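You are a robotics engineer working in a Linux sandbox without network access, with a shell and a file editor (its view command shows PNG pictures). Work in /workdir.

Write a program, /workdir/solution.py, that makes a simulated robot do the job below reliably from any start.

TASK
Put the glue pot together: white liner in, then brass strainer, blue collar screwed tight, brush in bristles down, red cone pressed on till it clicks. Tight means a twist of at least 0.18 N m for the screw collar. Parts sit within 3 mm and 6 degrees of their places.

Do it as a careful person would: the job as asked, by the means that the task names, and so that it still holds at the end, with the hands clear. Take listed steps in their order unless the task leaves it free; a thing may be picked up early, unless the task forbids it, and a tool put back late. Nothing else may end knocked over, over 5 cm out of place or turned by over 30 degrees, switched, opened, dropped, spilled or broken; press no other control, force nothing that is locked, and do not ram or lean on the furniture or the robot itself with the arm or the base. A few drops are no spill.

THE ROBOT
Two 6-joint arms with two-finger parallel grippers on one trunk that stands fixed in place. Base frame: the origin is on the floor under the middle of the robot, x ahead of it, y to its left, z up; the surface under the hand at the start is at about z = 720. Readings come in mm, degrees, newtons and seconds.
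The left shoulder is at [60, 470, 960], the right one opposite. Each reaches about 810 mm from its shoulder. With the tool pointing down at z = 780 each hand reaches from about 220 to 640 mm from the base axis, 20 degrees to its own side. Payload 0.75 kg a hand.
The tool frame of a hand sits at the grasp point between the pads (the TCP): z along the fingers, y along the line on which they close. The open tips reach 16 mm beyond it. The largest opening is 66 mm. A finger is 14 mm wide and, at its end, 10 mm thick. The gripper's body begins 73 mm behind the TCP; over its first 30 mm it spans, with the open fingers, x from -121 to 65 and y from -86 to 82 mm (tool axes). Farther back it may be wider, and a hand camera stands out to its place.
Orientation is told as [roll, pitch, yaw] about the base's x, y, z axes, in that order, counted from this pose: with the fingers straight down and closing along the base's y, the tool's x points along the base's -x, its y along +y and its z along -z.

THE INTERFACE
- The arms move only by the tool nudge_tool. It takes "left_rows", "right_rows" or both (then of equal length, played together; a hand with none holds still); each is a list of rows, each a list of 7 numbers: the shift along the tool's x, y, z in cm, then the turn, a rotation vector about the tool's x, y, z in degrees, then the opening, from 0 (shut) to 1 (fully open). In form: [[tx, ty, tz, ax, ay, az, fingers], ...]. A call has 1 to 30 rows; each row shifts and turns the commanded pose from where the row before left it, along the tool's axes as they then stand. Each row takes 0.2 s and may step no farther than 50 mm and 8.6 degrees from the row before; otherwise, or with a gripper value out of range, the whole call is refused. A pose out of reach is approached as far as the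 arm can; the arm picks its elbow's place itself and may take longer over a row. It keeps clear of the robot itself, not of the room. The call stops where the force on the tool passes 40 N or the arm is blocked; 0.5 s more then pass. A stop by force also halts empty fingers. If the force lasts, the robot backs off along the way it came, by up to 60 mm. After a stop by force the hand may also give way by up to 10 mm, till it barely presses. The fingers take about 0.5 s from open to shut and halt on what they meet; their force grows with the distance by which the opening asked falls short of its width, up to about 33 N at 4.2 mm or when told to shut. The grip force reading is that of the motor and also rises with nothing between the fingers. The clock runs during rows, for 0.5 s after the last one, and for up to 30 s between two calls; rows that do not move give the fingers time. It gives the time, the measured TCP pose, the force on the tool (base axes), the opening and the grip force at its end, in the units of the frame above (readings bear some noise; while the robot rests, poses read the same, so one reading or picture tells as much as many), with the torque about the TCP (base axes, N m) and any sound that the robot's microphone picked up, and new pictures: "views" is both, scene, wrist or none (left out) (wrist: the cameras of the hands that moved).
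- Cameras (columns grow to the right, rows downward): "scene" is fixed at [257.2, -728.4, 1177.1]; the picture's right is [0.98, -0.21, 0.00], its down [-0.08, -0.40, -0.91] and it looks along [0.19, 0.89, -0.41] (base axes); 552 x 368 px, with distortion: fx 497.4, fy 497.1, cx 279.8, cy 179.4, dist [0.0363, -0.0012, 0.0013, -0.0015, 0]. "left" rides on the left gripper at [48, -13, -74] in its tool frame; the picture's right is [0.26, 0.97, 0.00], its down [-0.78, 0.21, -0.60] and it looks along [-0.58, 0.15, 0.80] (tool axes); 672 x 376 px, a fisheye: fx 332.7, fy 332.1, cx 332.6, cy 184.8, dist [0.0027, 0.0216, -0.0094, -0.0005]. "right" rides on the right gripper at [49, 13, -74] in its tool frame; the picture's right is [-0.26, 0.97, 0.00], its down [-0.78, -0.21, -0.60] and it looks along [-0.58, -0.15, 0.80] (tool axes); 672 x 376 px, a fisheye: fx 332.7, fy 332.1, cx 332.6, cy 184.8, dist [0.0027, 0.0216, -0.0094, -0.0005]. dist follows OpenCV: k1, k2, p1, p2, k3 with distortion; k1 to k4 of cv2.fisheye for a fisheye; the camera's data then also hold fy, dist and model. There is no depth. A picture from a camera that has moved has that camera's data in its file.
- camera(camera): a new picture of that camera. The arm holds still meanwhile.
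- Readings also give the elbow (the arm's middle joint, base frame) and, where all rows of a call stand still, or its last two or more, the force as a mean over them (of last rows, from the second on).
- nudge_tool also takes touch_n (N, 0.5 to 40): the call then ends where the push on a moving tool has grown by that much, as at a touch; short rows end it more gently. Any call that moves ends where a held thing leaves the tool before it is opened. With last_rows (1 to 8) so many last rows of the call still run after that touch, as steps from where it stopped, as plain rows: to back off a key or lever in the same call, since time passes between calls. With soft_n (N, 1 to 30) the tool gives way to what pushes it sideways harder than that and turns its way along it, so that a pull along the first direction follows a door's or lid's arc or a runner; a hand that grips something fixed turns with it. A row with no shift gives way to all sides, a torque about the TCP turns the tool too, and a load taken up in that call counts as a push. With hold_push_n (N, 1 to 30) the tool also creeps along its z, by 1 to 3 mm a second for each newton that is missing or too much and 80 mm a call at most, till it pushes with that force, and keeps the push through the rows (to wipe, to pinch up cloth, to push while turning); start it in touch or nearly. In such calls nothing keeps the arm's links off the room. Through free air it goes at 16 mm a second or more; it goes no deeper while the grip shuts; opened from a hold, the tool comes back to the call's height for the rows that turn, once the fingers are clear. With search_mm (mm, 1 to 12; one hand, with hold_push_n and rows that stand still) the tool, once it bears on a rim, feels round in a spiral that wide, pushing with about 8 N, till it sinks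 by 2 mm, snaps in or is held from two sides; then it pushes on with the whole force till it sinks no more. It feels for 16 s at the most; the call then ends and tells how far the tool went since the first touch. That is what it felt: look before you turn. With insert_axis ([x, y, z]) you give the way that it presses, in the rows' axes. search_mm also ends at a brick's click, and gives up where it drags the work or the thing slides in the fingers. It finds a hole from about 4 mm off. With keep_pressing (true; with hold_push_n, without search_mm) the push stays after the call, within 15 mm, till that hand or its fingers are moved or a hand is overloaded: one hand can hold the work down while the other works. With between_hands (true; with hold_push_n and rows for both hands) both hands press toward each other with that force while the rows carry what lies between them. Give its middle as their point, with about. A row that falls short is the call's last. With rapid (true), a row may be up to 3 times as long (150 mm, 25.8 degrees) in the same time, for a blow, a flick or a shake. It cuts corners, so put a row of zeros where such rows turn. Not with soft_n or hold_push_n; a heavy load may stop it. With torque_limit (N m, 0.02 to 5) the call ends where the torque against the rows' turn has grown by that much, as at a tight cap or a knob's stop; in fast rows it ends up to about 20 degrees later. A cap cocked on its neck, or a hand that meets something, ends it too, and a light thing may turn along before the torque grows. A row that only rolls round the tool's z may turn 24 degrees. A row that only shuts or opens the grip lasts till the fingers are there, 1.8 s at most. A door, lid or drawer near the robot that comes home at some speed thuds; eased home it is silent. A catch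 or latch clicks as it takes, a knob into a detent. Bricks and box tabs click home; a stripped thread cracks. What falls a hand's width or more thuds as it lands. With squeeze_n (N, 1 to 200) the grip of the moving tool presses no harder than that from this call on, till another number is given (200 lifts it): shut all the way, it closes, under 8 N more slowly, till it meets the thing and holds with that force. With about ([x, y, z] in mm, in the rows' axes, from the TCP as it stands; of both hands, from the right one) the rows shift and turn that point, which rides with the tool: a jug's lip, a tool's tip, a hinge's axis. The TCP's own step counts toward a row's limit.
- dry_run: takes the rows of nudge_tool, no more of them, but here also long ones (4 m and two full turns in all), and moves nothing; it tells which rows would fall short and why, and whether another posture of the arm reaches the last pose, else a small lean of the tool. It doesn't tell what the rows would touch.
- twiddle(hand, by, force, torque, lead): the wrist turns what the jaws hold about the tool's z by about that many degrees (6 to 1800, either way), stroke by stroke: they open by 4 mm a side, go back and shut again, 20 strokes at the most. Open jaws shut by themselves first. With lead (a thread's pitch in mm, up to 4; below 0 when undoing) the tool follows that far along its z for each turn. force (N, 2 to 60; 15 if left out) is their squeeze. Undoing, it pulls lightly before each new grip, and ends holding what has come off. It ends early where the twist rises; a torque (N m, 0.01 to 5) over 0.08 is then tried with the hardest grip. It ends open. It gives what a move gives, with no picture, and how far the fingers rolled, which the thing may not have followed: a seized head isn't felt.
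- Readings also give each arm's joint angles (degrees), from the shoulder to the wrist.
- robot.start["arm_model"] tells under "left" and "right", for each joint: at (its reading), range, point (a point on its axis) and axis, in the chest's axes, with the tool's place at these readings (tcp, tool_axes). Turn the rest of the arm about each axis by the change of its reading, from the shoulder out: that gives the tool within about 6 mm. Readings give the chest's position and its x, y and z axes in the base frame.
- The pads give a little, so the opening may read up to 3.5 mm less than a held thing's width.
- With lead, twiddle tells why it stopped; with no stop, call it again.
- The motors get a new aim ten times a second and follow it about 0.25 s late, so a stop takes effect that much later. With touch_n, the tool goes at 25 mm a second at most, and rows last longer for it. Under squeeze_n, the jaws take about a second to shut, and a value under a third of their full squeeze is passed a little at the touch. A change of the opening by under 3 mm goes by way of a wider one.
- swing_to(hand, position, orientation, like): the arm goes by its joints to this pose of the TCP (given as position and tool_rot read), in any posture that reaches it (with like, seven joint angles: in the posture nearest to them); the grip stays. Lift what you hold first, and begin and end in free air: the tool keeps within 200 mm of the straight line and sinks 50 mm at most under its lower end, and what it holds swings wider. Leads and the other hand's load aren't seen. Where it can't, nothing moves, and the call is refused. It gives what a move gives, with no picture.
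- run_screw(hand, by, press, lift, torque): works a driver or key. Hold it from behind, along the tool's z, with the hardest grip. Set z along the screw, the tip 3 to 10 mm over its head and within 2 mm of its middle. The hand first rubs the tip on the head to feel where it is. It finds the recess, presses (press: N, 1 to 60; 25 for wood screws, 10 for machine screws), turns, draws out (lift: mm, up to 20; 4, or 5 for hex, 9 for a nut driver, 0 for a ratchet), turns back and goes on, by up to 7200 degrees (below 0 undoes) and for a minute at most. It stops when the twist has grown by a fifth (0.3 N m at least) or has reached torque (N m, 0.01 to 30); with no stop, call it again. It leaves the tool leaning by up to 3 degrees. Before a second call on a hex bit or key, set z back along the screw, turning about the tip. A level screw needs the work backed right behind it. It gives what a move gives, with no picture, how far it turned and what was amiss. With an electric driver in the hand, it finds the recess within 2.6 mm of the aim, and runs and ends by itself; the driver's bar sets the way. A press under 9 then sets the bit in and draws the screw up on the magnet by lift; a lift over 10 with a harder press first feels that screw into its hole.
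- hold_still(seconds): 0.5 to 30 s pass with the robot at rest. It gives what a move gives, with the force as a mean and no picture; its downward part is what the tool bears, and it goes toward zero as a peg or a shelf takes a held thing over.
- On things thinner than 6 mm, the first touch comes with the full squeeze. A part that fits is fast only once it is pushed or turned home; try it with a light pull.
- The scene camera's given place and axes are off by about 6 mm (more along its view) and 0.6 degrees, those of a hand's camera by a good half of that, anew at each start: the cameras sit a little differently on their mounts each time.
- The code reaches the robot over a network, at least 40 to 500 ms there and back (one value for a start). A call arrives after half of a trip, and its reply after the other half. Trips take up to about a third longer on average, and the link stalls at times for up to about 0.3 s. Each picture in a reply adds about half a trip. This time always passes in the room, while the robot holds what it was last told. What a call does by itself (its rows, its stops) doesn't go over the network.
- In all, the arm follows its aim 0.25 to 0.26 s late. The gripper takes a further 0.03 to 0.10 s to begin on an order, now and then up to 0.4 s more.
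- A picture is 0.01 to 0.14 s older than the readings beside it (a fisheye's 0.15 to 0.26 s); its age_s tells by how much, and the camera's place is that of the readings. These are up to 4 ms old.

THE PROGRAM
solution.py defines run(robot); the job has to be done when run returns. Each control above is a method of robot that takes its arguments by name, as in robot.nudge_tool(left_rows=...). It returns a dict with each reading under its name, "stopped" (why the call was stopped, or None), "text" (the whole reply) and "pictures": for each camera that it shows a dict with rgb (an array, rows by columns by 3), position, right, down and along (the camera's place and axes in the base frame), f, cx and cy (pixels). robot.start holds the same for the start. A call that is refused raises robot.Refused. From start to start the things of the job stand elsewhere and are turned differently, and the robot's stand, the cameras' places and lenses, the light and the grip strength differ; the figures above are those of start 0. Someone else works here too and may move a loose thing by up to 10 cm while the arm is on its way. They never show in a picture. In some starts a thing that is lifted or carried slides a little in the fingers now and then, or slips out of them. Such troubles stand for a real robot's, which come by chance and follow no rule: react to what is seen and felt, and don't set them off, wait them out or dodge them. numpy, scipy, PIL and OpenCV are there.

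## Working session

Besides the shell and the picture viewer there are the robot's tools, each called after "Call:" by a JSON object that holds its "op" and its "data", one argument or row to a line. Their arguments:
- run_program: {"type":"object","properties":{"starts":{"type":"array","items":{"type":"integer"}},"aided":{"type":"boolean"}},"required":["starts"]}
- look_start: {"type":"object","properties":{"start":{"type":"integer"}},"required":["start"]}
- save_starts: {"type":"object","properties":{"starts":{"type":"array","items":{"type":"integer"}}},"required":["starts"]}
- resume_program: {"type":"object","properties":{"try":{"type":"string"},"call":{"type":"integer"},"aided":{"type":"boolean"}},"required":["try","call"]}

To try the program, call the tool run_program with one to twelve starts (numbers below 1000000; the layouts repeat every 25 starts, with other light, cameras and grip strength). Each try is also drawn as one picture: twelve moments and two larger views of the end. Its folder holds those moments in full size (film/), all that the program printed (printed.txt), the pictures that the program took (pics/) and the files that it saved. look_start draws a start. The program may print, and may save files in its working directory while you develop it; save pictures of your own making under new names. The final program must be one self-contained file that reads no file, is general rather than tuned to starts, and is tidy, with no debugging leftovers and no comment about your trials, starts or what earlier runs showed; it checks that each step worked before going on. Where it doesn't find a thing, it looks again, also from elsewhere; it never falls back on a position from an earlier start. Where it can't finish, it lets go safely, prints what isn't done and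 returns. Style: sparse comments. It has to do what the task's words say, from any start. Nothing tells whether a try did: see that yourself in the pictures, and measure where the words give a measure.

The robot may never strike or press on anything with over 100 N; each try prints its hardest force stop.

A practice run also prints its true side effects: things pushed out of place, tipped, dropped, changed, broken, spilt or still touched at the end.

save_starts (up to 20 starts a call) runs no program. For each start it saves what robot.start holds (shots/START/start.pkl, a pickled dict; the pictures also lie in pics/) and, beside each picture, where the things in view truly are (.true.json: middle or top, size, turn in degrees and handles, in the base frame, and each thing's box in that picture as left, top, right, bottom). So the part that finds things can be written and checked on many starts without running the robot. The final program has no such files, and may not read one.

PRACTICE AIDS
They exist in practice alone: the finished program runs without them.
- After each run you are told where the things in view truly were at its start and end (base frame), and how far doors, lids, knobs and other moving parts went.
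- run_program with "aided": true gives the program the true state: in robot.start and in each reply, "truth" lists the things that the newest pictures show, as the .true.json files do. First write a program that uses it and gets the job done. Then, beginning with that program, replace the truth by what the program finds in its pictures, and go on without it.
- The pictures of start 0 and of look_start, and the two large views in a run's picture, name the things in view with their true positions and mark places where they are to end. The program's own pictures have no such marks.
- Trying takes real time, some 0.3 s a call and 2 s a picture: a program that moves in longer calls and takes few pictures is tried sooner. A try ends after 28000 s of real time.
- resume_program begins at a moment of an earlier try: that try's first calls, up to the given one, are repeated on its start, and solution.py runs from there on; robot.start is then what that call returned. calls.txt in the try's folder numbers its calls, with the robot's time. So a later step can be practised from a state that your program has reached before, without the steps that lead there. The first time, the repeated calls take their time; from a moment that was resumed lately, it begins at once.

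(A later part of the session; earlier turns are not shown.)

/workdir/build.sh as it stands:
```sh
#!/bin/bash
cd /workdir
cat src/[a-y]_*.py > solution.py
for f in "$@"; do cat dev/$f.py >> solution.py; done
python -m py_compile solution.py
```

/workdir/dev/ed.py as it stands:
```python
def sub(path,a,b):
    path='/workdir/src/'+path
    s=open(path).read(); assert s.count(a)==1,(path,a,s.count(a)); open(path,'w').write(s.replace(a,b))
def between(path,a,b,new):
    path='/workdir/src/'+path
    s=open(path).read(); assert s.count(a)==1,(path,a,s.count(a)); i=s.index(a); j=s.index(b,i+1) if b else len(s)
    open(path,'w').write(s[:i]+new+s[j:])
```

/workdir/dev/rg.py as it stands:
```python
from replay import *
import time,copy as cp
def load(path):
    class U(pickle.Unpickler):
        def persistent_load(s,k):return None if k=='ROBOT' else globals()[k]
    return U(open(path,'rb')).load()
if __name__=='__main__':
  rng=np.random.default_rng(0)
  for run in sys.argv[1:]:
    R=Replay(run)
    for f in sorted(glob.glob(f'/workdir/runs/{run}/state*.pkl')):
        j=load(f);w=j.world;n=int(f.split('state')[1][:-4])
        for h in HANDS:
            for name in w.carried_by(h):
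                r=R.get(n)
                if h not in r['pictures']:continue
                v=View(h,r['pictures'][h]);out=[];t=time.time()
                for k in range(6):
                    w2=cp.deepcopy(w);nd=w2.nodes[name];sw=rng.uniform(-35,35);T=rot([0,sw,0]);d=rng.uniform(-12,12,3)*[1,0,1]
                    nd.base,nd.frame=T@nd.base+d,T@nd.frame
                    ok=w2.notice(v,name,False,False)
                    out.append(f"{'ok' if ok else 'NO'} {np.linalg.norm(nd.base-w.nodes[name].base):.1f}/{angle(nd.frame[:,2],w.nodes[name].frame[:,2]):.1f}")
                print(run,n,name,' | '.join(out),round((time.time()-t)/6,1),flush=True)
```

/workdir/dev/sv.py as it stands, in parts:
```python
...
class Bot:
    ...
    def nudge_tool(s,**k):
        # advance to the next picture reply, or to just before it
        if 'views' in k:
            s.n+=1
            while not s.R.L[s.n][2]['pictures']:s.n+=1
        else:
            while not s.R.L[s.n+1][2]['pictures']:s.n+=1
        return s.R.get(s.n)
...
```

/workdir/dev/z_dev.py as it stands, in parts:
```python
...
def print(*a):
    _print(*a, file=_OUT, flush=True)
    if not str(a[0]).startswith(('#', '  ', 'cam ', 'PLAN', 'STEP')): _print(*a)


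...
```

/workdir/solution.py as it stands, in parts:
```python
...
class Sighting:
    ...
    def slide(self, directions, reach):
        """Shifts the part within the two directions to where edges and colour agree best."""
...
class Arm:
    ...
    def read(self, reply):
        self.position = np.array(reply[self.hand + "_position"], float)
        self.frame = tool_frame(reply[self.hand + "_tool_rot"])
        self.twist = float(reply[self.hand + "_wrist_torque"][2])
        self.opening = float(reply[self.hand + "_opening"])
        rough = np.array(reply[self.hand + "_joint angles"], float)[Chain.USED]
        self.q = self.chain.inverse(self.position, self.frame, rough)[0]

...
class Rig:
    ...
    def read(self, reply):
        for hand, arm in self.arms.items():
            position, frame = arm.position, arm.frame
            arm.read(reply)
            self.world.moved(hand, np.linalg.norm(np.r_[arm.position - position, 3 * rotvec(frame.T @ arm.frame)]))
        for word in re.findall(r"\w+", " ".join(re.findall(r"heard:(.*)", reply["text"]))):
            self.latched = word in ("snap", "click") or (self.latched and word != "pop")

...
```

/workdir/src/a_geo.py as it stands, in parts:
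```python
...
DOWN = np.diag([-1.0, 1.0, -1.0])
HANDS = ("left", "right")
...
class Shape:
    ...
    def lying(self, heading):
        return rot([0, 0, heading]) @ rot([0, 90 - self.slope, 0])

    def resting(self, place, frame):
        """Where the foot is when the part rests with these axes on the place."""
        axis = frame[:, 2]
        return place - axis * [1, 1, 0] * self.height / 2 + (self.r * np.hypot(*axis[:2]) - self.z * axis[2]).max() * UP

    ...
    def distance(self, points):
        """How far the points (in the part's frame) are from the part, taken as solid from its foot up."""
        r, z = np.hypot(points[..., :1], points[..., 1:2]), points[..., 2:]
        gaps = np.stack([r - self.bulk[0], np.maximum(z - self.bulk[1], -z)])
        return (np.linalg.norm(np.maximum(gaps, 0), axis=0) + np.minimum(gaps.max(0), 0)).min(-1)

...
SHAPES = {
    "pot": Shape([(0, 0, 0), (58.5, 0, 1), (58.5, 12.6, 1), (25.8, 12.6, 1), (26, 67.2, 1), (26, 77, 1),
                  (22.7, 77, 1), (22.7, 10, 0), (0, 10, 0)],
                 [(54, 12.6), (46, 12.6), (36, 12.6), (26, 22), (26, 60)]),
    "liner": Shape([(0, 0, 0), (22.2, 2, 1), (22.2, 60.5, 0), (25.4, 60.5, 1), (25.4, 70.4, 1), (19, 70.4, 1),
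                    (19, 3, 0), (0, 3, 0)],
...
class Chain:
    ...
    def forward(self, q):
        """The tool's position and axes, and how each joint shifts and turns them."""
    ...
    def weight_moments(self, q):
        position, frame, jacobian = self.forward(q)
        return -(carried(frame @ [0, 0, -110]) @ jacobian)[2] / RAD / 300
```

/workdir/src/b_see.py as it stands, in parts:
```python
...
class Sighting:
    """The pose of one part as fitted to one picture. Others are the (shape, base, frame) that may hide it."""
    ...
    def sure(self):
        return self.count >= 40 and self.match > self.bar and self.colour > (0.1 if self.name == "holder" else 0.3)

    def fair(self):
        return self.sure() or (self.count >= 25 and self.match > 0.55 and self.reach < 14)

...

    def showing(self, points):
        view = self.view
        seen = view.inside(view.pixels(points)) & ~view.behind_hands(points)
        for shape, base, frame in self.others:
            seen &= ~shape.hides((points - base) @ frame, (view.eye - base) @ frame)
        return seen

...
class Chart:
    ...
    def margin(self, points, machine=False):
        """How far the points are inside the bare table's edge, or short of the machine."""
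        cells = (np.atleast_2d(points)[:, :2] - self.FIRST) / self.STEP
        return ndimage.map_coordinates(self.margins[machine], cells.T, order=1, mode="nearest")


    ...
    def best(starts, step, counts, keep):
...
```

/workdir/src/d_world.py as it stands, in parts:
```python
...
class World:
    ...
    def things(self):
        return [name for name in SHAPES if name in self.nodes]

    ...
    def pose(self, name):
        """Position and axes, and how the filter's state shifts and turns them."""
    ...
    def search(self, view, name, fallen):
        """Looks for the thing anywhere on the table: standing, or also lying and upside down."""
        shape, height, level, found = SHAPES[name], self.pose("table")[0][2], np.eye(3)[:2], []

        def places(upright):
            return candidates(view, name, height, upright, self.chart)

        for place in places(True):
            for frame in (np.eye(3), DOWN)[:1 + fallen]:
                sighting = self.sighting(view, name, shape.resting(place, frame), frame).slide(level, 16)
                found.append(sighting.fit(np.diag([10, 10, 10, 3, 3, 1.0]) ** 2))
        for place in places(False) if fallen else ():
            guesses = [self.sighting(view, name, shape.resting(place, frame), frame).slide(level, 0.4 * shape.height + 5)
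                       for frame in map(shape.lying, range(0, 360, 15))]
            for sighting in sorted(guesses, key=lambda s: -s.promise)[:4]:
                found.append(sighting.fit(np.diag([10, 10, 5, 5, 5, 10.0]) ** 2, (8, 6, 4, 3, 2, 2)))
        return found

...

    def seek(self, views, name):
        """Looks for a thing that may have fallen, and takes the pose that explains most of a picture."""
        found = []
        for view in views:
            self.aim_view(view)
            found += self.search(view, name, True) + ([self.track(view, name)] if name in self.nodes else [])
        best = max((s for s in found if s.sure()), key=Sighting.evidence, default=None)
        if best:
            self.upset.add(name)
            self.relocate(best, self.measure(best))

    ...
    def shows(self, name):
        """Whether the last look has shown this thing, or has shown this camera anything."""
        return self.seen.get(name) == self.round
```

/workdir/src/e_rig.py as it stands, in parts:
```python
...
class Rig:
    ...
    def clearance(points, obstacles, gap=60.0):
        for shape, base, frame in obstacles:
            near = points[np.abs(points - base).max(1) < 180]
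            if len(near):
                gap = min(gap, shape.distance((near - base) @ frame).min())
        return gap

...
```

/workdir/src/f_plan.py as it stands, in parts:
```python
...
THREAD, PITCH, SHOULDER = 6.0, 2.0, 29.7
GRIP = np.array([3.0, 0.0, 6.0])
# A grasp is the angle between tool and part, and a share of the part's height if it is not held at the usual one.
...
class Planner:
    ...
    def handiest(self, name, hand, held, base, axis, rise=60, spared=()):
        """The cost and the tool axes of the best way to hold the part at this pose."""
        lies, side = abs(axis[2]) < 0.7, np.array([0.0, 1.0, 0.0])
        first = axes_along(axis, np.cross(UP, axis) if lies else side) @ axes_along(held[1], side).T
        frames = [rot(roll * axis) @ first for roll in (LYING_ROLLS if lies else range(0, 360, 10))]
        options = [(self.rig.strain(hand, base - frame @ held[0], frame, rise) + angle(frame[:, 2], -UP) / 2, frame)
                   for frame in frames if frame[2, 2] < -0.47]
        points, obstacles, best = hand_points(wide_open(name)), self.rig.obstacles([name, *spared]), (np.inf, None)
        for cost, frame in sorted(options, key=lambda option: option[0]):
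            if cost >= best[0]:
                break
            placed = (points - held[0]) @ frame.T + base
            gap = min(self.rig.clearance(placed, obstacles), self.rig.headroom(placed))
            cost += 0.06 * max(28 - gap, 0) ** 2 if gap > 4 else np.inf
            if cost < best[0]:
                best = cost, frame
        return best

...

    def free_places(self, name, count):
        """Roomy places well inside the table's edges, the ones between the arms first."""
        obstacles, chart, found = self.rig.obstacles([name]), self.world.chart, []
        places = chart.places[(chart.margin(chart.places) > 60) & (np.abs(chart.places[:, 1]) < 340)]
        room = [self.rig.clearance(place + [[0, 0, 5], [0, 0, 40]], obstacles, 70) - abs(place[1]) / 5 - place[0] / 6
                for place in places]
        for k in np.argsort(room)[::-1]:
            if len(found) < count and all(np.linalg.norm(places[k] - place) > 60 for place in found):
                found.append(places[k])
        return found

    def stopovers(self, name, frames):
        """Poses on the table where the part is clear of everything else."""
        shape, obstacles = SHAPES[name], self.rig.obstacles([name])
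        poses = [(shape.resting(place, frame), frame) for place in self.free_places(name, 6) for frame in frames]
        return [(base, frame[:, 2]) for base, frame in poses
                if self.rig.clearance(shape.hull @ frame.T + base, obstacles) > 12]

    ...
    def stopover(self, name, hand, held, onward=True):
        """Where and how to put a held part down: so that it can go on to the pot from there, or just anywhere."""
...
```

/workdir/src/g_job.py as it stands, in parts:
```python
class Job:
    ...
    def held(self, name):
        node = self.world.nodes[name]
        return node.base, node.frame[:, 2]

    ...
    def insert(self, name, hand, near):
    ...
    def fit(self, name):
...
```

```bash
cd /workdir/dev; cat > /tmp/e4.py <<'EOF'
import sys; sys.path.insert(0,'/workdir/dev')
from ed import *
sub('d_world.py','''        best = max((s for s in found if s.sure()), key=Sighting.evidence, default=None)
        if best:
''','''        best = max((s for s in found if s.fair() and not self.occupied(s.middle(), name)),
                   key=Sighting.evidence, default=None)
        if best and best.sure():
''')
sub('d_world.py','''    def seek(self, views, name):''','''    def occupied(self, point, name):
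        """Whether the point lies inside a thing other than this one."""
        poses = {thing: self.pose(thing) for thing in self.things() if thing not in (name, "holder")}
        return any(SHAPES[thing].distance((point - base) @ frame) < 0 for thing, (base, frame, _) in poses.items())

    def seek(self, views, name):''')
sub('b_see.py','''    def showing(self, points):''','''    def middle(self):
        return self.base + self.frame[:, 2] * self.shape.height / 2

    def showing(self, points):''')
sub('f_plan.py','''            cost += 0.06 * max(28 - gap, 0) ** 2 if gap > 4 else np.inf
''','''            cost += 0.06 * max(28 - gap, 0) ** 2 if gap > 4 and placed[:, 0].min() > TRUNK_FRONT else np.inf
''')
sub('f_plan.py','''GRIP = np.array''','''TRUNK_FRONT = 195
GRIP = np.array''')
between('f_plan.py','    def free_places(self, name, count):','    def stopovers(self','''    def free_places(self, name):
        """Roomy places well inside the table's edges: some between the arms, and some before each."""
        obstacles, chart, found = self.rig.obstacles([name]), self.world.chart, []
        places = chart.places[(chart.margin(chart.places) > 50) & (np.abs(chart.places[:, 1]) < 420)]
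        room = np.array([self.rig.clearance(place + [[0, 0, 5], [0, 0, 40]], obstacles, 70) for place in places])
        for middle, count in ((0, 5), (220, 8), (-220, 11)):
            for k in np.argsort(np.abs(places[:, 1] - middle) / 5 + places[:, 0] / 6 - room):
                if len(found) < count and all(np.linalg.norm(places[k] - place) > 60 for place in found):
                    found.append(places[k])
        return found

''')
sub('f_plan.py','self.free_places(name, 6)','self.free_places(name)')
EOF
python /tmp/e4.py; cat > q.py <<'EOF'
from rg import *
j=load('/workdir/runs/026_start22/state37.pkl');P=j.planner;w=j.world
t=time.time();print(P.free_places('liner'));print(P.stopover('liner','left',j.held('liner')),time.time()-t)
j=load('/workdir/runs/026_start5/state56.pkl') if 0 else None
EOF
OMP_NUM_THREADS=1 python q.py; ls ../runs/026_start5/ ../runs/026_start13
```

```text
[array([495.  , -20.  , 720.07]), array([ 315.  , -185.  ,  720.07]), array([555.  ,  -5.  , 720.07]), array([480.  , -80.  , 720.07]), array([315.  , 220.  , 720.07]), array([375.  , 235.  , 720.07]), array([330.  , 280.  , 720.07]), array([345.  , 340.  , 720.07]), array([ 360.  , -230.  ,  720.07]), array([ 420.  , -215.  ,  720.07]), array([ 375.  , -290.  ,  720.07])]
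((array([345.  , 375.15, 742.27]), array([-0.  , -1.  ,  0.05])), array([[-0.  ,  1.  ,  0.  ],
       [ 1.  ,  0.  , -0.09],
       [-0.09, -0.  , -1.  ]])) 64.72400212287903
../runs/026_start13:
calls.txt
debug.txt
film
film.png
log.pkl
pics
printed.txt
solution.py
state22.pkl

../runs/026_start5/:
calls.txt
debug.txt
film
film.png
log.pkl
pics
printed.txt
solution.py
state22.pkl
state47.pkl
state56.pkl
state57.pkl
state66.pkl
```

```bash
cd /workdir/dev; sed -i 's/chart.margin(chart.places) > 50/chart.margin(chart.places) > 60/' ../src/f_plan.py; OMP_NUM_THREADS=1 python q.py & cd ..; ./build.sh; cat > dev/unused.py <<'EOF'
import ast,re,collections
src=open('/workdir/solution.py').read();t=ast.parse(src)
words=collections.Counter(re.findall(r'\w+',src))
for n in ast.walk(t):
    if isinstance(n,(ast.FunctionDef,ast.ClassDef)) and words[n.name]<2:print('unused def',n.name)
    if isinstance(n,(ast.Import,ast.ImportFrom)):
        for a in n.names:
            if words[a.asname or a.name]<2:print('unused import',a.name)
    if isinstance(n,ast.FunctionDef):
        loads={m.id for m in ast.walk(n) if isinstance(m,ast.Name) and isinstance(m.ctx,ast.Load)}
        for v in {m.id for m in ast.walk(n) if isinstance(m,ast.Name) and isinstance(m.ctx,ast.Store)}|{a.arg for a in n.args.args}:
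            if v not in loads and v not in('_','self'):print('unused local',n.name,v)
loads={m.attr for m in ast.walk(t) if isinstance(m,ast.Attribute) and isinstance(m.ctx,ast.Load)}
for m in ast.walk(t):
    if isinstance(m,ast.Attribute) and isinstance(m.ctx,ast.Store) and m.attr not in loads:print('unused attr',m.attr)
for n in t.body:
    if isinstance(n,ast.Assign):
        for m in ast.walk(n):
            if isinstance(m,ast.Name) and isinstance(m.ctx,ast.Store) and words[m.id]<2:print('unused const',m.id)
for k,l in enumerate(src.split('\n')):
    if len(l)>120:print('long',k+1,len(l))
EOF
python dev/unused.py; wait
```

```text
unused def run
unused local weight_moments position
long 91 123
long 792 130
long 883 121
long 957 122
long 1017 122
long 1300 121
long 1650 121
[array([495.  , -20.  , 720.07]), array([555.  ,  -5.  , 720.07]), array([ 330.  , -200.  ,  720.07]), array([480.  , -80.  , 720.07]), array([435.  , -35.  , 720.07]), array([330.  , 235.  , 720.07]), array([345.  , 295.  , 720.07]), array([390.  , 250.  , 720.07]), array([ 390.  , -215.  ,  720.07]), array([ 450.  , -230.  ,  720.07]), array([ 405.  , -275.  ,  720.07])]
((array([347.58, 265.44, 742.27]), array([-0.5 , -0.86,  0.05])), array([[ 0.5 ,  0.87, -0.05],
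       [ 0.86, -0.5 , -0.08],
       [-0.09, -0.  , -1.  ]])) 66.3889708518982
```

```bash
cd /workdir; for n in 91 792 883 957 1017 1300 1650; do sed -n "${n}p" solution.py; done
```

```text
    """A turned part. Profile rows: radius, height, whether that circle shows as an edge. Slope: of its axis when lying."""
        block, keep = slice(self.blocks[hand].stop - 6, self.blocks[hand].stop), np.exp(-distance / 200 - 0.04 * min(distance, 1))
            guesses = [self.sighting(view, name, shape.resting(place, frame), frame).slide(level, 0.4 * shape.height + 5)
        """Takes in what the views show. Where several things seem to have moved at once, it is the camera that is off."""
        reply = self.robot.nudge_tool(views=views, **{hand + "_rows": self.arms[hand].rest(1) for hand in hands or HANDS})
            options = [(*self.handiest(name, hand, held, *pose), rest if onward else 0, pose) for pose, _, rest in batch]
        """Tells whether the collar is down and tight, or else goes on with it. If it resists too early, it is undone."""
```

```bash
cd /workdir; cat > /tmp/e5.py <<'EOF'
import sys; sys.path.insert(0,'/workdir/dev')
from ed import *
sub('a_geo.py','"""A turned part. Profile rows: radius, height, whether that circle shows as an edge. Slope: of its axis when lying."""',
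'"""A turned part. Profile rows: radius, height, whether that circle shows. Slope: of its axis when it lies."""')
sub('a_geo.py','''        position, frame, jacobian = self.forward(q)
        return -(carried''','''        _, frame, jacobian = self.forward(q)
        return -(carried''')
sub('d_world.py','''        block, keep = slice(self.blocks[hand].stop - 6, self.blocks[hand].stop), np.exp(-distance / 200 - 0.04 * min(distance, 1))
''','''        block = slice(self.blocks[hand].stop - 6, self.blocks[hand].stop)
        keep = np.exp(-distance / 200 - 0.04 * min(distance, 1))
''')
sub('d_world.py','''            guesses = [self.sighting(view, name, shape.resting(place, frame), frame).slide(level, 0.4 * shape.height + 5)
                       for frame in map(shape.lying, range(0, 360, 15))]
''','''            guesses = [guess(place, shape.lying(heading), 0.4 * shape.height + 5) for heading in range(0, 360, 15)]
''')
sub('d_world.py','''        for place in places(True):
            for frame in (np.eye(3), DOWN)[:1 + fallen]:
                sighting = self.sighting(view, name, shape.resting(place, frame), frame).slide(level, 16)
                found.append(sighting.fit(np.diag([10, 10, 10, 3, 3, 1.0]) ** 2))
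''','''        def guess(place, frame, reach):
            return self.sighting(view, name, shape.resting(place, frame), frame).slide(level, reach)

        for place, frame in product(places(True), (np.eye(3), DOWN)[:1 + fallen]):
            found.append(guess(place, frame, 16).fit(np.diag([10, 10, 10, 3, 3, 1.0]) ** 2))
''')
sub('d_world.py','Where several things seem to have moved at once, it is the camera that is off."""','Where several things seem to have moved at once, the camera is off."""')
sub('e_rig.py','''        reply = self.robot.nudge_tool(views=views, **{hand + "_rows": self.arms[hand].rest(1) for hand in hands or HANDS})
''','''        rows = {hand + "_rows": self.arms[hand].rest(1) for hand in hands or HANDS}
        reply = self.robot.nudge_tool(views=views, **rows)
''')
sub('f_plan.py','''            options = [(*self.handiest(name, hand, held, *pose), rest if onward else 0, pose) for pose, _, rest in batch]
''','''            options = [(*self.handiest(name, hand, held, *pose), rest if onward else 0, pose)
                       for pose, _, rest in batch]
''')
sub('g_job.py','"""Tells whether the collar is down and tight, or else goes on with it. If it resists too early, it is undone."""',
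'"""Tells whether the collar is down and tight, or else goes on with it. If it resists early, it is undone."""')
EOF
python /tmp/e5.py; ./build.sh; python dev/unused.py; cp -r src bak/src_027; grep -n "#" solution.py; cd dev; OMP_NUM_THREADS=1 python p0.py 18 12 | cut -c1-200
```

```text
unused def run
217:    ((-42, 36), (-87, 87), (-104, -70)),  # rail
218:    ((30, 66), (-28, 28), (-92, -60)),  # camera
219:    ((-123, -25), (-28, 28), (-150, -85)),  # bracket
220:    ((-32, 32), (-34, 34), (-230, -100)))]  # wrist
684:# How far a thing may shift and turn: on the pot, on something under it, and in the fingers.
1179:# The height at which a part is held, its width there, and its foot's height over the pot's as it enters and sits.
1191:# A grasp is the angle between tool and part, and a share of the part's height if it is not held at the usual one.
18 lin l55 c58 | str r15 c14 | SLIDE 35 r10 c19 | col l0 RELAY [375.  -5. 720.] | bru r20 c10 | con r10 c9 37.7
12 lin l15 c17 | str l15 c18 | SLIDE 40 r10 c20 | col r0 c10 | bru r35 c21 | con r15 c8 7.6
```

Call:
{"op": "run_program", "data": {
  "starts": [25,26,27,28,29,30,31,32,33,34],
  "aided": false
}}

```text
start 25: the program ran to its end; ended at 523 s after 181 calls; force stops 0; side effects: none; picture: runs/027_start25/film.png
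truly, at the start (base frame, mm): glue pot middle [457.0, -91.0, 759.0], turned -86.0 degrees; liner middle [526.0, 185.0, 755.0], turned -6.0 degrees; strainer middle [539.0, 60.0, 755.0], turned -27.0 degrees; pot brush middle [414.0, 47.0, 777.0], turned 87.0 degrees; screw collar middle [444.0, -239.0, 740.0], turned 71.0 degrees; cone cap middle [533.0, -221.0, 748.0], turned 46.0 degrees; brush holder middle [592.0, -60.0, 749.0], turned -90.0 degrees; gluer switch middle [682.0, 205.0, 831.0], turned to -45.0 degrees (shut -45.0, open 45.0); belt switch middle [682.0, 262.0, 831.0], turned to -45.0 degrees (shut -45.0, open 45.0)
truly, at the end (base frame, mm): glue pot middle [457.0, -90.0, 759.0], turned -87.0 degrees; screw collar middle [457.0, -90.0, 810.0], turned 74.0 degrees; cone cap middle [457.0, -90.0, 849.0], turned 57.0 degrees; heater switch middle [682.0, 376.0, 831.0], turned to -45.0 degrees (shut -45.0, open 45.0); belt speed dial middle [682.0, 319.0, 831.0], turned to -45.0 degrees (shut -45.0, open 45.0); temperature dial middle [682.0, 433.0, 831.0], turned to 0.0 degrees (shut -45.0, open 45.0); belt switch middle [682.0, 262.0, 831.0], turned to -45.0 degrees (shut -45.0, open 45.0); gluer switch middle [682.0, 205.0, 831.0], turned to -45.0 degrees (shut -45.0, open 45.0)
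truly, parts that move: gluer switch turns from -45 (shut) to 45 (open) degrees: -45 at the start, -45 to -45 on the way, -45 at the end; belt switch turns from -45 (shut) to 45 (open) degrees: -45 at the start, -45 to -45 on the way, -45 at the end; belt speed dial turns from -45 (shut) to 45 (open) degrees: -45 at the start, -45 to -45 on the way, -45 at the end; heater switch turns from -45 (shut) to 45 (open) degrees: -45 at the start, -45 to -45 on the way, -45 at the end; temperature dial turns from -45 (shut) to 45 (open) degrees: 0 at the start, 0 to 0 on the way, 0 at the end
The glue pot is put together.

start 26: the program ran to its end; ended at 864 s after 280 calls; force stops 0; side effects: none; picture: runs/027_start26/film.png
truly, at the start (base frame, mm): glue pot middle [359.0, 35.0, 759.0], turned -81.0 degrees; liner middle [495.0, 143.0, 755.0], turned -8.0 degrees; strainer middle [436.0, 223.0, 755.0], turned -126.0 degrees; pot brush middle [329.0, -109.0, 777.0], turned -15.0 degrees; screw collar middle [492.0, -49.0, 740.0], turned -70.0 degrees; cone cap middle [403.0, -137.0, 748.0], turned -76.0 degrees; brush holder middle [492.0, 40.0, 749.0], turned -90.0 degrees; gluer switch middle [582.0, 305.0, 831.0], turned to -45.0 degrees (shut -45.0, open 45.0); belt switch middle [582.0, 362.0, 831.0], turned to -45.0 degrees (shut -45.0, open 45.0); belt speed dial middle [582.0, 419.0, 831.0], turned to -45.0 degrees (shut -45.0, open 45.0)
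truly, at the end (base frame, mm): glue pot middle [359.0, 33.0, 759.0], turned -80.0 degrees; screw collar middle [359.0, 33.0, 810.0], turned -57.0 degrees; cone cap middle [359.0, 33.0, 849.0], turned -67.0 degrees; belt switch middle [582.0, 362.0, 831.0], turned to -45.0 degrees (shut -45.0, open 45.0); belt speed dial middle [582.0, 419.0, 831.0], turned to -45.0 degrees (shut -45.0, open 45.0); gluer switch middle [582.0, 305.0, 831.0], turned to -45.0 degrees (shut -45.0, open 45.0); heater switch middle [582.0, 476.0, 831.0], turned to -45.0 degrees (shut -45.0, open 45.0); temperature dial middle [582.0, 533.0, 831.0], turned to 0.0 degrees (shut -45.0, open 45.0); brush holder middle [492.0, 40.0, 749.0], turned -90.0 degrees
truly, parts that move: gluer switch turns from -45 (shut) to 45 (open) degrees: -45 at the start, -45 to -45 on the way, -45 at the end; belt switch turns from -45 (shut) to 45 (open) degrees: -45 at the start, -45 to -45 on the way, -45 at the end; belt speed dial turns from -45 (shut) to 45 (open) degrees: -45 at the start, -45 to -45 on the way, -45 at the end; heater switch turns from -45 (shut) to 45 (open) degrees: -45 at the start, -45 to -45 on the way, -45 at the end; temperature dial turns from -45 (shut) to 45 (open) degrees: 0 at the start, 0 to 0 on the way, 0 at the end
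The glue pot is put together.

start 27: the program ran to its end; ended at 548 s after 188 calls; force stops 0; side effects: none; picture: runs/027_start27/film.png
truly, at the start (base frame, mm): glue pot middle [405.0, 96.0, 759.0], turned -83.0 degrees; liner middle [423.0, 252.0, 755.0], turned -162.0 degrees; strainer middle [554.0, 238.0, 755.0], turned 107.0 degrees; pot brush middle [557.0, -102.0, 777.0], turned 17.0 degrees; screw collar middle [464.0, -112.0, 740.0], turned 29.0 degrees; cone cap middle [456.0, -12.0, 748.0], turned 99.0 degrees; brush holder middle [542.0, 90.0, 749.0], turned -90.0 degrees; gluer switch middle [632.0, 355.0, 831.0], turned to -45.0 degrees (shut -45.0, open 45.0); belt switch middle [632.0, 412.0, 831.0], turned to -45.0 degrees (shut -45.0, open 45.0); belt speed dial middle [632.0, 469.0, 831.0], turned to -45.0 degrees (shut -45.0, open 45.0); heater switch middle [632.0, 526.0, 831.0], turned to -45.0 degrees (shut -45.0, open 45.0)
truly, at the end (base frame, mm): glue pot middle [405.0, 95.0, 759.0], turned -83.0 degrees; screw collar middle [405.0, 95.0, 810.0], turned 11.0 degrees; cone cap middle [405.0, 95.0, 849.0], turned 107.0 degrees; belt switch middle [632.0, 412.0, 831.0], turned to -45.0 degrees (shut -45.0, open 45.0); gluer switch middle [632.0, 355.0, 831.0], turned to -45.0 degrees (shut -45.0, open 45.0); belt speed dial middle [632.0, 469.0, 831.0], turned to -45.0 degrees (shut -45.0, open 45.0); heater switch middle [632.0, 526.0, 831.0], turned to -45.0 degrees (shut -45.0, open 45.0); temperature dial middle [632.0, 583.0, 831.0], turned to 0.0 degrees (shut -45.0, open 45.0); brush holder middle [542.0, 90.0, 749.0], turned -90.0 degrees
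truly, parts that move: gluer switch turns from -45 (shut) to 45 (open) degrees: -45 at the start, -45 to -45 on the way, -45 at the end; belt switch turns from -45 (shut) to 45 (open) degrees: -45 at the start, -45 to -45 on the way, -45 at the end; belt speed dial turns from -45 (shut) to 45 (open) degrees: -45 at the start, -45 to -45 on the way, -45 at the end; heater switch turns from -45 (shut) to 45 (open) degrees: -45 at the start, -45 to -45 on the way, -45 at the end; temperature dial turns from -45 (shut) to 45 (open) degrees: 0 at the start, 0 to 0 on the way, 0 at the end; glue roller turns from 0 (shut) to 360 (open) degrees: 0 at the start, 0 to 0 on the way, 0 at the end
The glue pot is put together.

start 28: the program ran to its end; ended at 564 s after 197 calls; force stops 0; side effects: none; picture: runs/027_start28/film.png
truly, at the start (base frame, mm): glue pot middle [439.0, 89.0, 759.0], turned -92.0 degrees; liner middle [553.0, 174.0, 755.0], turned 32.0 degrees; strainer middle [445.0, 262.0, 755.0], turned 71.0 degrees; pot brush middle [545.0, -3.0, 777.0], turned 176.0 degrees; screw collar middle [407.0, -29.0, 740.0], turned -132.0 degrees; cone cap middle [506.0, -96.0, 748.0], turned -58.0 degrees; gluer switch middle [682.0, 355.0, 831.0], turned to -45.0 degrees (shut -45.0, open 45.0); belt switch middle [682.0, 412.0, 831.0], turned to -45.0 degrees (shut -45.0, open 45.0); belt speed dial middle [682.0, 469.0, 831.0], turned to -45.0 degrees (shut -45.0, open 45.0); heater switch middle [682.0, 526.0, 831.0], turned to -45.0 degrees (shut -45.0, open 45.0); brush holder middle [592.0, 90.0, 749.0], turned -90.0 degrees
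truly, at the end (base frame, mm): glue pot middle [440.0, 88.0, 759.0], turned -92.0 degrees; screw collar middle [440.0, 88.0, 810.0], turned -110.0 degrees; cone cap middle [440.0, 88.0, 849.0], turned -27.0 degrees; belt switch middle [682.0, 412.0, 831.0], turned to -45.0 degrees (shut -45.0, open 45.0); gluer switch middle [682.0, 355.0, 831.0], turned to -45.0 degrees (shut -45.0, open 45.0); belt speed dial middle [682.0, 469.0, 831.0], turned to -45.0 degrees (shut -45.0, open 45.0); heater switch middle [682.0, 526.0, 831.0], turned to -45.0 degrees (shut -45.0, open 45.0); temperature dial middle [682.0, 583.0, 831.0], turned to 0.0 degrees (shut -45.0, open 45.0)
truly, parts that move: gluer switch turns from -45 (shut) to 45 (open) degrees: -45 at the start, -45 to -45 on the way, -45 at the end; belt switch turns from -45 (shut) to 45 (open) degrees: -45 at the start, -45 to -45 on the way, -45 at the end; belt speed dial turns from -45 (shut) to 45 (open) degrees: -45 at the start, -45 to -45 on the way, -45 at the end; heater switch turns from -45 (shut) to 45 (open) degrees: -45 at the start, -45 to -45 on the way, -45 at the end; temperature dial turns from -45 (shut) to 45 (open) degrees: 0 at the start, 0 to 0 on the way, 0 at the end
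The glue pot is put together.

start 29: the program ran to its end; ended at 549 s after 197 calls; force stops 0; side effects: none; picture: runs/027_start29/film.png
truly, at the start (base frame, mm): glue pot middle [454.0, 47.0, 759.0], turned -94.0 degrees; liner middle [462.0, 161.0, 755.0], turned -113.0 degrees; strainer middle [596.0, 161.0, 755.0], turned -115.0 degrees; pot brush middle [517.0, -145.0, 777.0], turned 45.0 degrees; screw collar middle [435.0, -138.0, 740.0], turned 122.0 degrees; cone cap middle [585.0, -34.0, 748.0], turned -73.0 degrees; brush holder middle [592.0, 40.0, 749.0], turned -90.0 degrees; gluer switch middle [682.0, 305.0, 831.0], turned to -45.0 degrees (shut -45.0, open 45.0)
truly, at the end (base frame, mm): glue pot middle [455.0, 47.0, 759.0], turned -94.0 degrees; screw collar middle [455.0, 47.0, 810.0], turned 122.0 degrees; cone cap middle [455.0, 47.0, 849.0], turned -31.0 degrees; belt switch middle [682.0, 362.0, 831.0], turned to -45.0 degrees (shut -45.0, open 45.0); belt speed dial middle [682.0, 419.0, 831.0], turned to -45.0 degrees (shut -45.0, open 45.0); gluer switch middle [682.0, 305.0, 831.0], turned to -45.0 degrees (shut -45.0, open 45.0); heater switch middle [682.0, 476.0, 831.0], turned to -45.0 degrees (shut -45.0, open 45.0); temperature dial middle [682.0, 533.0, 831.0], turned to 0.0 degrees (shut -45.0, open 45.0)
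truly, parts that move: gluer switch turns from -45 (shut) to 45 (open) degrees: -45 at the start, -45 to -45 on the way, -45 at the end; belt switch turns from -45 (shut) to 45 (open) degrees: -45 at the start, -45 to -45 on the way, -45 at the end; belt speed dial turns from -45 (shut) to 45 (open) degrees: -45 at the start, -45 to -45 on the way, -45 at the end; heater switch turns from -45 (shut) to 45 (open) degrees: -45 at the start, -45 to -45 on the way, -45 at the end; temperature dial turns from -45 (shut) to 45 (open) degrees: 0 at the start, 0 to 0 on the way, 0 at the end
With the liner: the liner has moved.
The glue pot is put together.

start 30: the program ran to its end; ended at 496 s after 177 calls; force stops 0; side effects: none; picture: runs/027_start30/film.png
truly, at the start (base frame, mm): glue pot middle [508.0, 117.0, 759.0], turned 162.0 degrees; liner middle [341.0, 175.0, 755.0], turned -153.0 degrees; strainer middle [356.0, -169.0, 755.0], turned 49.0 degrees; pot brush middle [429.0, -87.0, 777.0], turned -6.0 degrees; screw collar middle [341.0, 34.0, 740.0], turned 172.0 degrees; cone cap middle [317.0, -47.0, 748.0], turned 164.0 degrees; brush holder middle [492.0, -10.0, 749.0], turned -90.0 degrees; gluer switch middle [582.0, 255.0, 831.0], turned to -45.0 degrees (shut -45.0, open 45.0); belt switch middle [582.0, 312.0, 831.0], turned to -45.0 degrees (shut -45.0, open 45.0)
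truly, at the end (base frame, mm): glue pot middle [510.0, 117.0, 759.0], turned 162.0 degrees; screw collar middle [510.0, 117.0, 810.0], turned -125.0 degrees; cone cap middle [510.0, 117.0, 849.0], turned -176.0 degrees; heater switch middle [582.0, 426.0, 831.0], turned to -45.0 degrees (shut -45.0, open 45.0); belt speed dial middle [582.0, 369.0, 831.0], turned to -45.0 degrees (shut -45.0, open 45.0); temperature dial middle [582.0, 483.0, 831.0], turned to 0.0 degrees (shut -45.0, open 45.0); belt switch middle [582.0, 312.0, 831.0], turned to -45.0 degrees (shut -45.0, open 45.0); gluer switch middle [582.0, 255.0, 831.0], turned to -45.0 degrees (shut -45.0, open 45.0)
truly, parts that move: gluer switch turns from -45 (shut) to 45 (open) degrees: -45 at the start, -45 to -45 on the way, -45 at the end; belt switch turns from -45 (shut) to 45 (open) degrees: -45 at the start, -45 to -45 on the way, -45 at the end; temperature dial turns from -45 (shut) to 45 (open) degrees: 0 at the start, 0 to 0 on the way, 0 at the end; belt speed dial turns from -45 (shut) to 45 (open) degrees: -45 at the start, -45 to -45 on the way, -45 at the end; heater switch turns from -45 (shut) to 45 (open) degrees: -45 at the start, -45 to -45 on the way, -45 at the end
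The glue pot is put together.

start 31: the program ran to its end; ended at 558 s after 186 calls; force stops 0; side effects: none; picture: runs/027_start31/film.png
truly, at the start (base frame, mm): glue pot middle [403.0, 88.0, 759.0], turned -106.0 degrees; liner middle [422.0, 307.0, 755.0], turned -93.0 degrees; strainer middle [536.0, 210.0, 755.0], turned -38.0 degrees; pot brush middle [553.0, 15.0, 777.0], turned -25.0 degrees; screw collar middle [445.0, -53.0, 740.0], turned 86.0 degrees; cone cap middle [482.0, -151.0, 748.0], turned -166.0 degrees; gluer switch middle [632.0, 355.0, 831.0], turned to -45.0 degrees (shut -45.0, open 45.0); belt switch middle [632.0, 412.0, 831.0], turned to -45.0 degrees (shut -45.0, open 45.0); belt speed dial middle [632.0, 469.0, 831.0], turned to -45.0 degrees (shut -45.0, open 45.0); heater switch middle [632.0, 526.0, 831.0], turned to -45.0 degrees (shut -45.0, open 45.0); brush holder middle [542.0, 90.0, 749.0], turned -90.0 degrees
truly, at the end (base frame, mm): glue pot middle [403.0, 89.0, 759.0], turned -107.0 degrees; screw collar middle [403.0, 89.0, 810.0], turned 115.0 degrees; cone cap middle [403.0, 89.0, 849.0], turned -174.0 degrees; belt switch middle [632.0, 412.0, 831.0], turned to -45.0 degrees (shut -45.0, open 45.0); gluer switch middle [632.0, 355.0, 831.0], turned to -45.0 degrees (shut -45.0, open 45.0); belt speed dial middle [632.0, 469.0, 831.0], turned to -45.0 degrees (shut -45.0, open 45.0); heater switch middle [632.0, 526.0, 831.0], turned to -45.0 degrees (shut -45.0, open 45.0); temperature dial middle [632.0, 583.0, 831.0], turned to 0.0 degrees (shut -45.0, open 45.0); brush holder middle [542.0, 90.0, 749.0], turned -90.0 degrees
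truly, parts that move: gluer switch turns from -45 (shut) to 45 (open) degrees: -45 at the start, -45 to -45 on the way, -45 at the end; belt switch turns from -45 (shut) to 45 (open) degrees: -45 at the start, -45 to -45 on the way, -45 at the end; belt speed dial turns from -45 (shut) to 45 (open) degrees: -45 at the start, -45 to -45 on the way, -45 at the end; heater switch turns from -45 (shut) to 45 (open) degrees: -45 at the start, -45 to -45 on the way, -45 at the end; temperature dial turns from -45 (shut) to 45 (open) degrees: 0 at the start, 0 to 0 on the way, 0 at the end
The glue pot is put together.

start 32: the program ran to its end; ended at 538 s after 179 calls; force stops 0; side effects: none; picture: runs/027_start32/film.png
truly, at the start (base frame, mm): glue pot middle [420.0, 196.0, 759.0], turned -17.0 degrees; liner middle [550.0, 284.0, 755.0], turned 135.0 degrees; strainer middle [471.0, 42.0, 755.0], turned -49.0 degrees; pot brush middle [534.0, -60.0, 777.0], turned 150.0 degrees; screw collar middle [402.0, -106.0, 740.0], turned 15.0 degrees; cone cap middle [391.0, 2.0, 748.0], turned 55.0 degrees; brush holder middle [542.0, 140.0, 749.0], turned -90.0 degrees; gluer switch middle [632.0, 405.0, 831.0], turned to -45.0 degrees (shut -45.0, open 45.0); belt switch middle [632.0, 462.0, 831.0], turned to -45.0 degrees (shut -45.0, open 45.0)
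truly, at the end (base frame, mm): glue pot middle [421.0, 195.0, 759.0], turned -17.0 degrees; screw collar middle [421.0, 195.0, 810.0], turned -173.0 degrees; cone cap middle [421.0, 195.0, 849.0], turned 70.0 degrees; belt speed dial middle [632.0, 519.0, 831.0], turned to -45.0 degrees (shut -45.0, open 45.0); belt switch middle [632.0, 462.0, 831.0], turned to -45.0 degrees (shut -45.0, open 45.0); heater switch middle [632.0, 576.0, 831.0], turned to -45.0 degrees (shut -45.0, open 45.0); gluer switch middle [632.0, 405.0, 831.0], turned to -45.0 degrees (shut -45.0, open 45.0); temperature dial middle [632.0, 633.0, 831.0], turned to 0.0 degrees (shut -45.0, open 45.0)
truly, parts that move: gluer switch turns from -45 (shut) to 45 (open) degrees: -45 at the start, -45 to -45 on the way, -45 at the end; belt switch turns from -45 (shut) to 45 (open) degrees: -45 at the start, -45 to -45 on the way, -45 at the end; belt speed dial turns from -45 (shut) to 45 (open) degrees: -45 at the start, -45 to -45 on the way, -45 at the end; heater switch turns from -45 (shut) to 45 (open) degrees: -45 at the start, -45 to -45 on the way, -45 at the end; temperature dial turns from -45 (shut) to 45 (open) degrees: 0 at the start, 0 to 0 on the way, 0 at the end; glue roller turns from 0 (shut) to 360 (open) degrees: 0 at the start, 0 to 0 on the way, 0 at the end
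With the collar: the collar has moved.
The glue pot is put together.

start 33: the program ran to its end; ended at 691 s after 242 calls; force stops 0; side effects: none; picture: runs/027_start33/film.png
truly, at the start (base frame, mm): glue pot middle [486.0, -71.0, 759.0], turned -2.0 degrees; liner middle [488.0, 180.0, 755.0], turned 74.0 degrees; strainer middle [581.0, 76.0, 755.0], turned 62.0 degrees; pot brush middle [498.0, 108.0, 777.0], turned 3.0 degrees; screw collar middle [502.0, -270.0, 740.0], turned 59.0 degrees; cone cap middle [613.0, -88.0, 748.0], turned -78.0 degrees; brush holder middle [592.0, -10.0, 749.0], turned -90.0 degrees; gluer switch middle [682.0, 255.0, 831.0], turned to -45.0 degrees (shut -45.0, open 45.0); belt switch middle [682.0, 312.0, 831.0], turned to -45.0 degrees (shut -45.0, open 45.0)
truly, at the end (base frame, mm): glue pot middle [486.0, -68.0, 759.0], turned -4.0 degrees; screw collar middle [486.0, -68.0, 810.0], turned 70.0 degrees; cone cap middle [486.0, -68.0, 849.0], turned -80.0 degrees; belt speed dial middle [682.0, 369.0, 831.0], turned to -45.0 degrees (shut -45.0, open 45.0); heater switch middle [682.0, 426.0, 831.0], turned to -45.0 degrees (shut -45.0, open 45.0); belt switch middle [682.0, 312.0, 831.0], turned to -45.0 degrees (shut -45.0, open 45.0); temperature dial middle [682.0, 483.0, 831.0], turned to 0.0 degrees (shut -45.0, open 45.0); gluer switch middle [682.0, 255.0, 831.0], turned to -45.0 degrees (shut -45.0, open 45.0)
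truly, parts that move: gluer switch turns from -45 (shut) to 45 (open) degrees: -45 at the start, -45 to -45 on the way, -45 at the end; belt switch turns from -45 (shut) to 45 (open) degrees: -45 at the start, -45 to -45 on the way, -45 at the end; belt speed dial turns from -45 (shut) to 45 (open) degrees: -45 at the start, -45 to -45 on the way, -45 at the end; heater switch turns from -45 (shut) to 45 (open) degrees: -45 at the start, -45 to -45 on the way, -45 at the end; temperature dial turns from -45 (shut) to 45 (open) degrees: 0 at the start, 0 to 0 on the way, 0 at the end
The glue pot is put together.

start 34: the program ran to its end; ended at 56 s after 12 calls; force stops 0; side effects: none; picture: runs/027_start34/film.png
truly, at the start (base frame, mm): glue pot middle [504.0, 66.0, 759.0], turned -106.0 degrees; liner middle [639.0, 135.0, 755.0], turned 29.0 degrees; strainer middle [595.0, 219.0, 755.0], turned -155.0 degrees; pot brush middle [471.0, 268.0, 777.0], turned -166.0 degrees; screw collar middle [496.0, -144.0, 740.0], turned 108.0 degrees; cone cap middle [619.0, -107.0, 748.0], turned -1.0 degrees; gluer switch middle [732.0, 305.0, 831.0], turned to -45.0 degrees (shut -45.0, open 45.0); belt switch middle [732.0, 362.0, 831.0], turned to -45.0 degrees (shut -45.0, open 45.0); belt speed dial middle [732.0, 419.0, 831.0], turned to -45.0 degrees (shut -45.0, open 45.0); heater switch middle [732.0, 476.0, 831.0], turned to -45.0 degrees (shut -45.0, open 45.0); temperature dial middle [732.0, 533.0, 831.0], turned to 0.0 degrees (shut -45.0, open 45.0); brush holder middle [642.0, 40.0, 749.0], turned -90.0 degrees
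truly, at the end (base frame, mm): glue pot middle [504.0, 66.0, 759.0], turned -106.0 degrees; liner middle [639.0, 135.0, 755.0], turned 29.0 degrees; strainer middle [595.0, 219.0, 755.0], turned -155.0 degrees; pot brush middle [471.0, 268.0, 777.0], turned -166.0 degrees; screw collar middle [496.0, -144.0, 740.0], turned 108.0 degrees; cone cap middle [619.0, -107.0, 748.0], turned -1.0 degrees; belt switch middle [732.0, 362.0, 831.0], turned to -45.0 degrees (shut -45.0, open 45.0); belt speed dial middle [732.0, 419.0, 831.0], turned to -45.0 degrees (shut -45.0, open 45.0); gluer switch middle [732.0, 305.0, 831.0], turned to -45.0 degrees (shut -45.0, open 45.0); heater switch middle [732.0, 476.0, 831.0], turned to -45.0 degrees (shut -45.0, open 45.0); temperature dial middle [732.0, 533.0, 831.0], turned to 0.0 degrees (shut -45.0, open 45.0)
truly, parts that move: gluer switch turns from -45 (shut) to 45 (open) degrees: -45 at the start, -45 to -45 on the way, -45 at the end; belt switch turns from -45 (shut) to 45 (open) degrees: -45 at the start, -45 to -45 on the way, -45 at the end; belt speed dial turns from -45 (shut) to 45 (open) degrees: -45 at the start, -45 to -45 on the way, -45 at the end; heater switch turns from -45 (shut) to 45 (open) degrees: -45 at the start, -45 to -45 on the way, -45 at the end; temperature dial turns from -45 (shut) to 45 (open) degrees: 0 at the start, 0 to 0 on the way, 0 at the end
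With the liner: no hand can bring the liner to the pot.
With the liner: no hand can bring the liner to the pot.
With the liner: no hand can bring the liner to the pot.
With the liner: no hand can bring the liner to the pot.
With the liner: no hand can bring the liner to the pot.
With the liner: no hand can bring the liner to the pot.
With the liner: no hand can bring the liner to the pot.
With the liner: no hand can bring the liner to the pot.
With the liner: no hand can bring the liner to the pot.
Giving up: the liner does not get into its place.
Not done: liner, strainer, collar, brush, cone.
```

View /workdir/runs/027_start34/film.png

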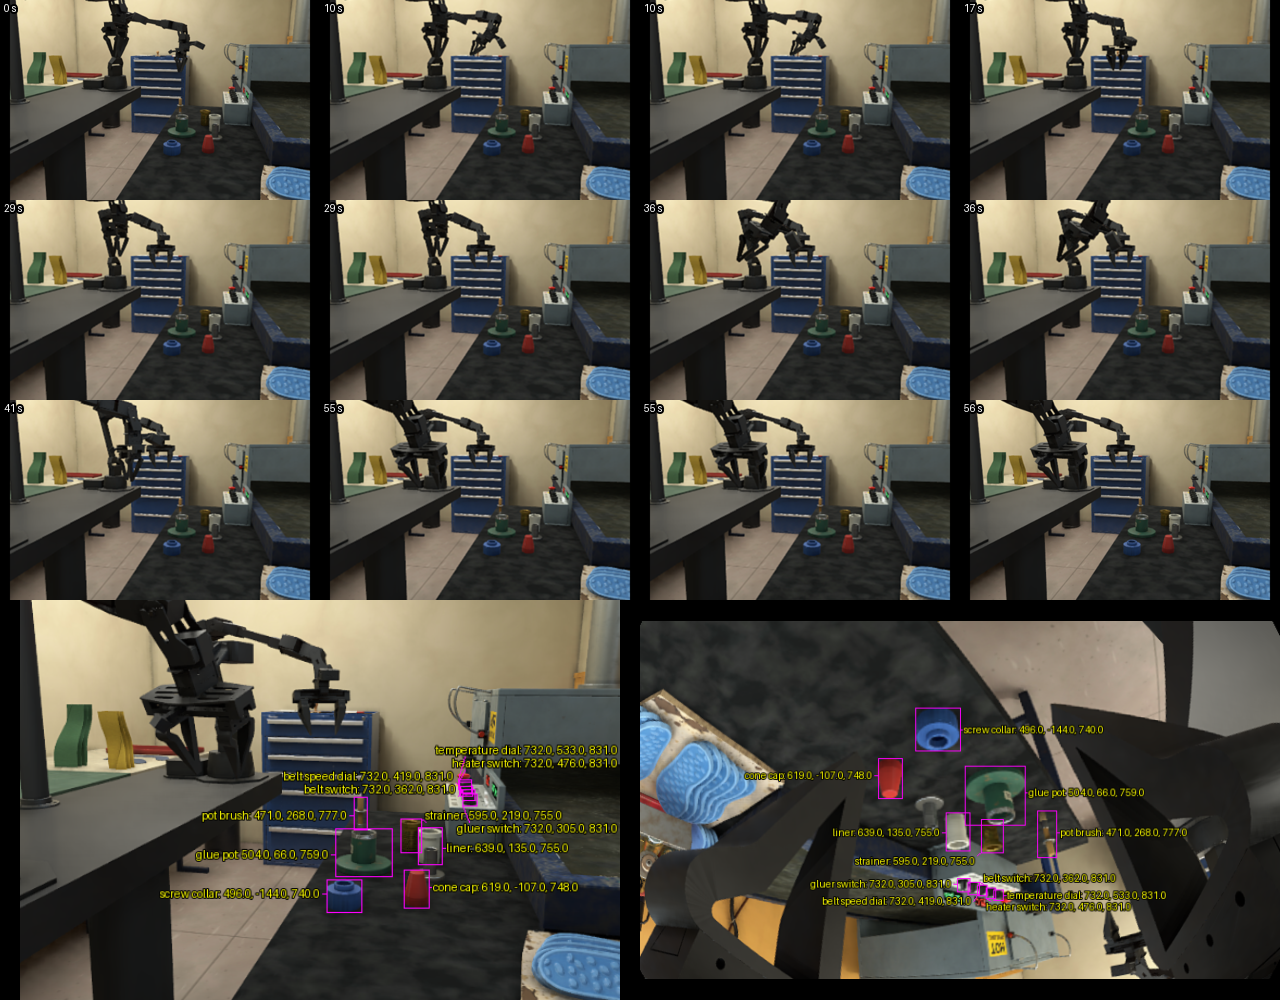

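```bash
cd /workdir; cp solution.py bak/sol_027.py; ls runs/027_start26; sed -n '1,5p' runs/027_start26/calls.txt | cut -c1-250; ./build.sh z_dev
```

```text
calls.txt
film
film.png
pics
printed.txt
solution.py
1 9.5 s nudge_tool
2 10.4 s nudge_tool
3 14.0 s nudge_tool
4 14.9 s nudge_tool
5 27.0 s nudge_tool
```

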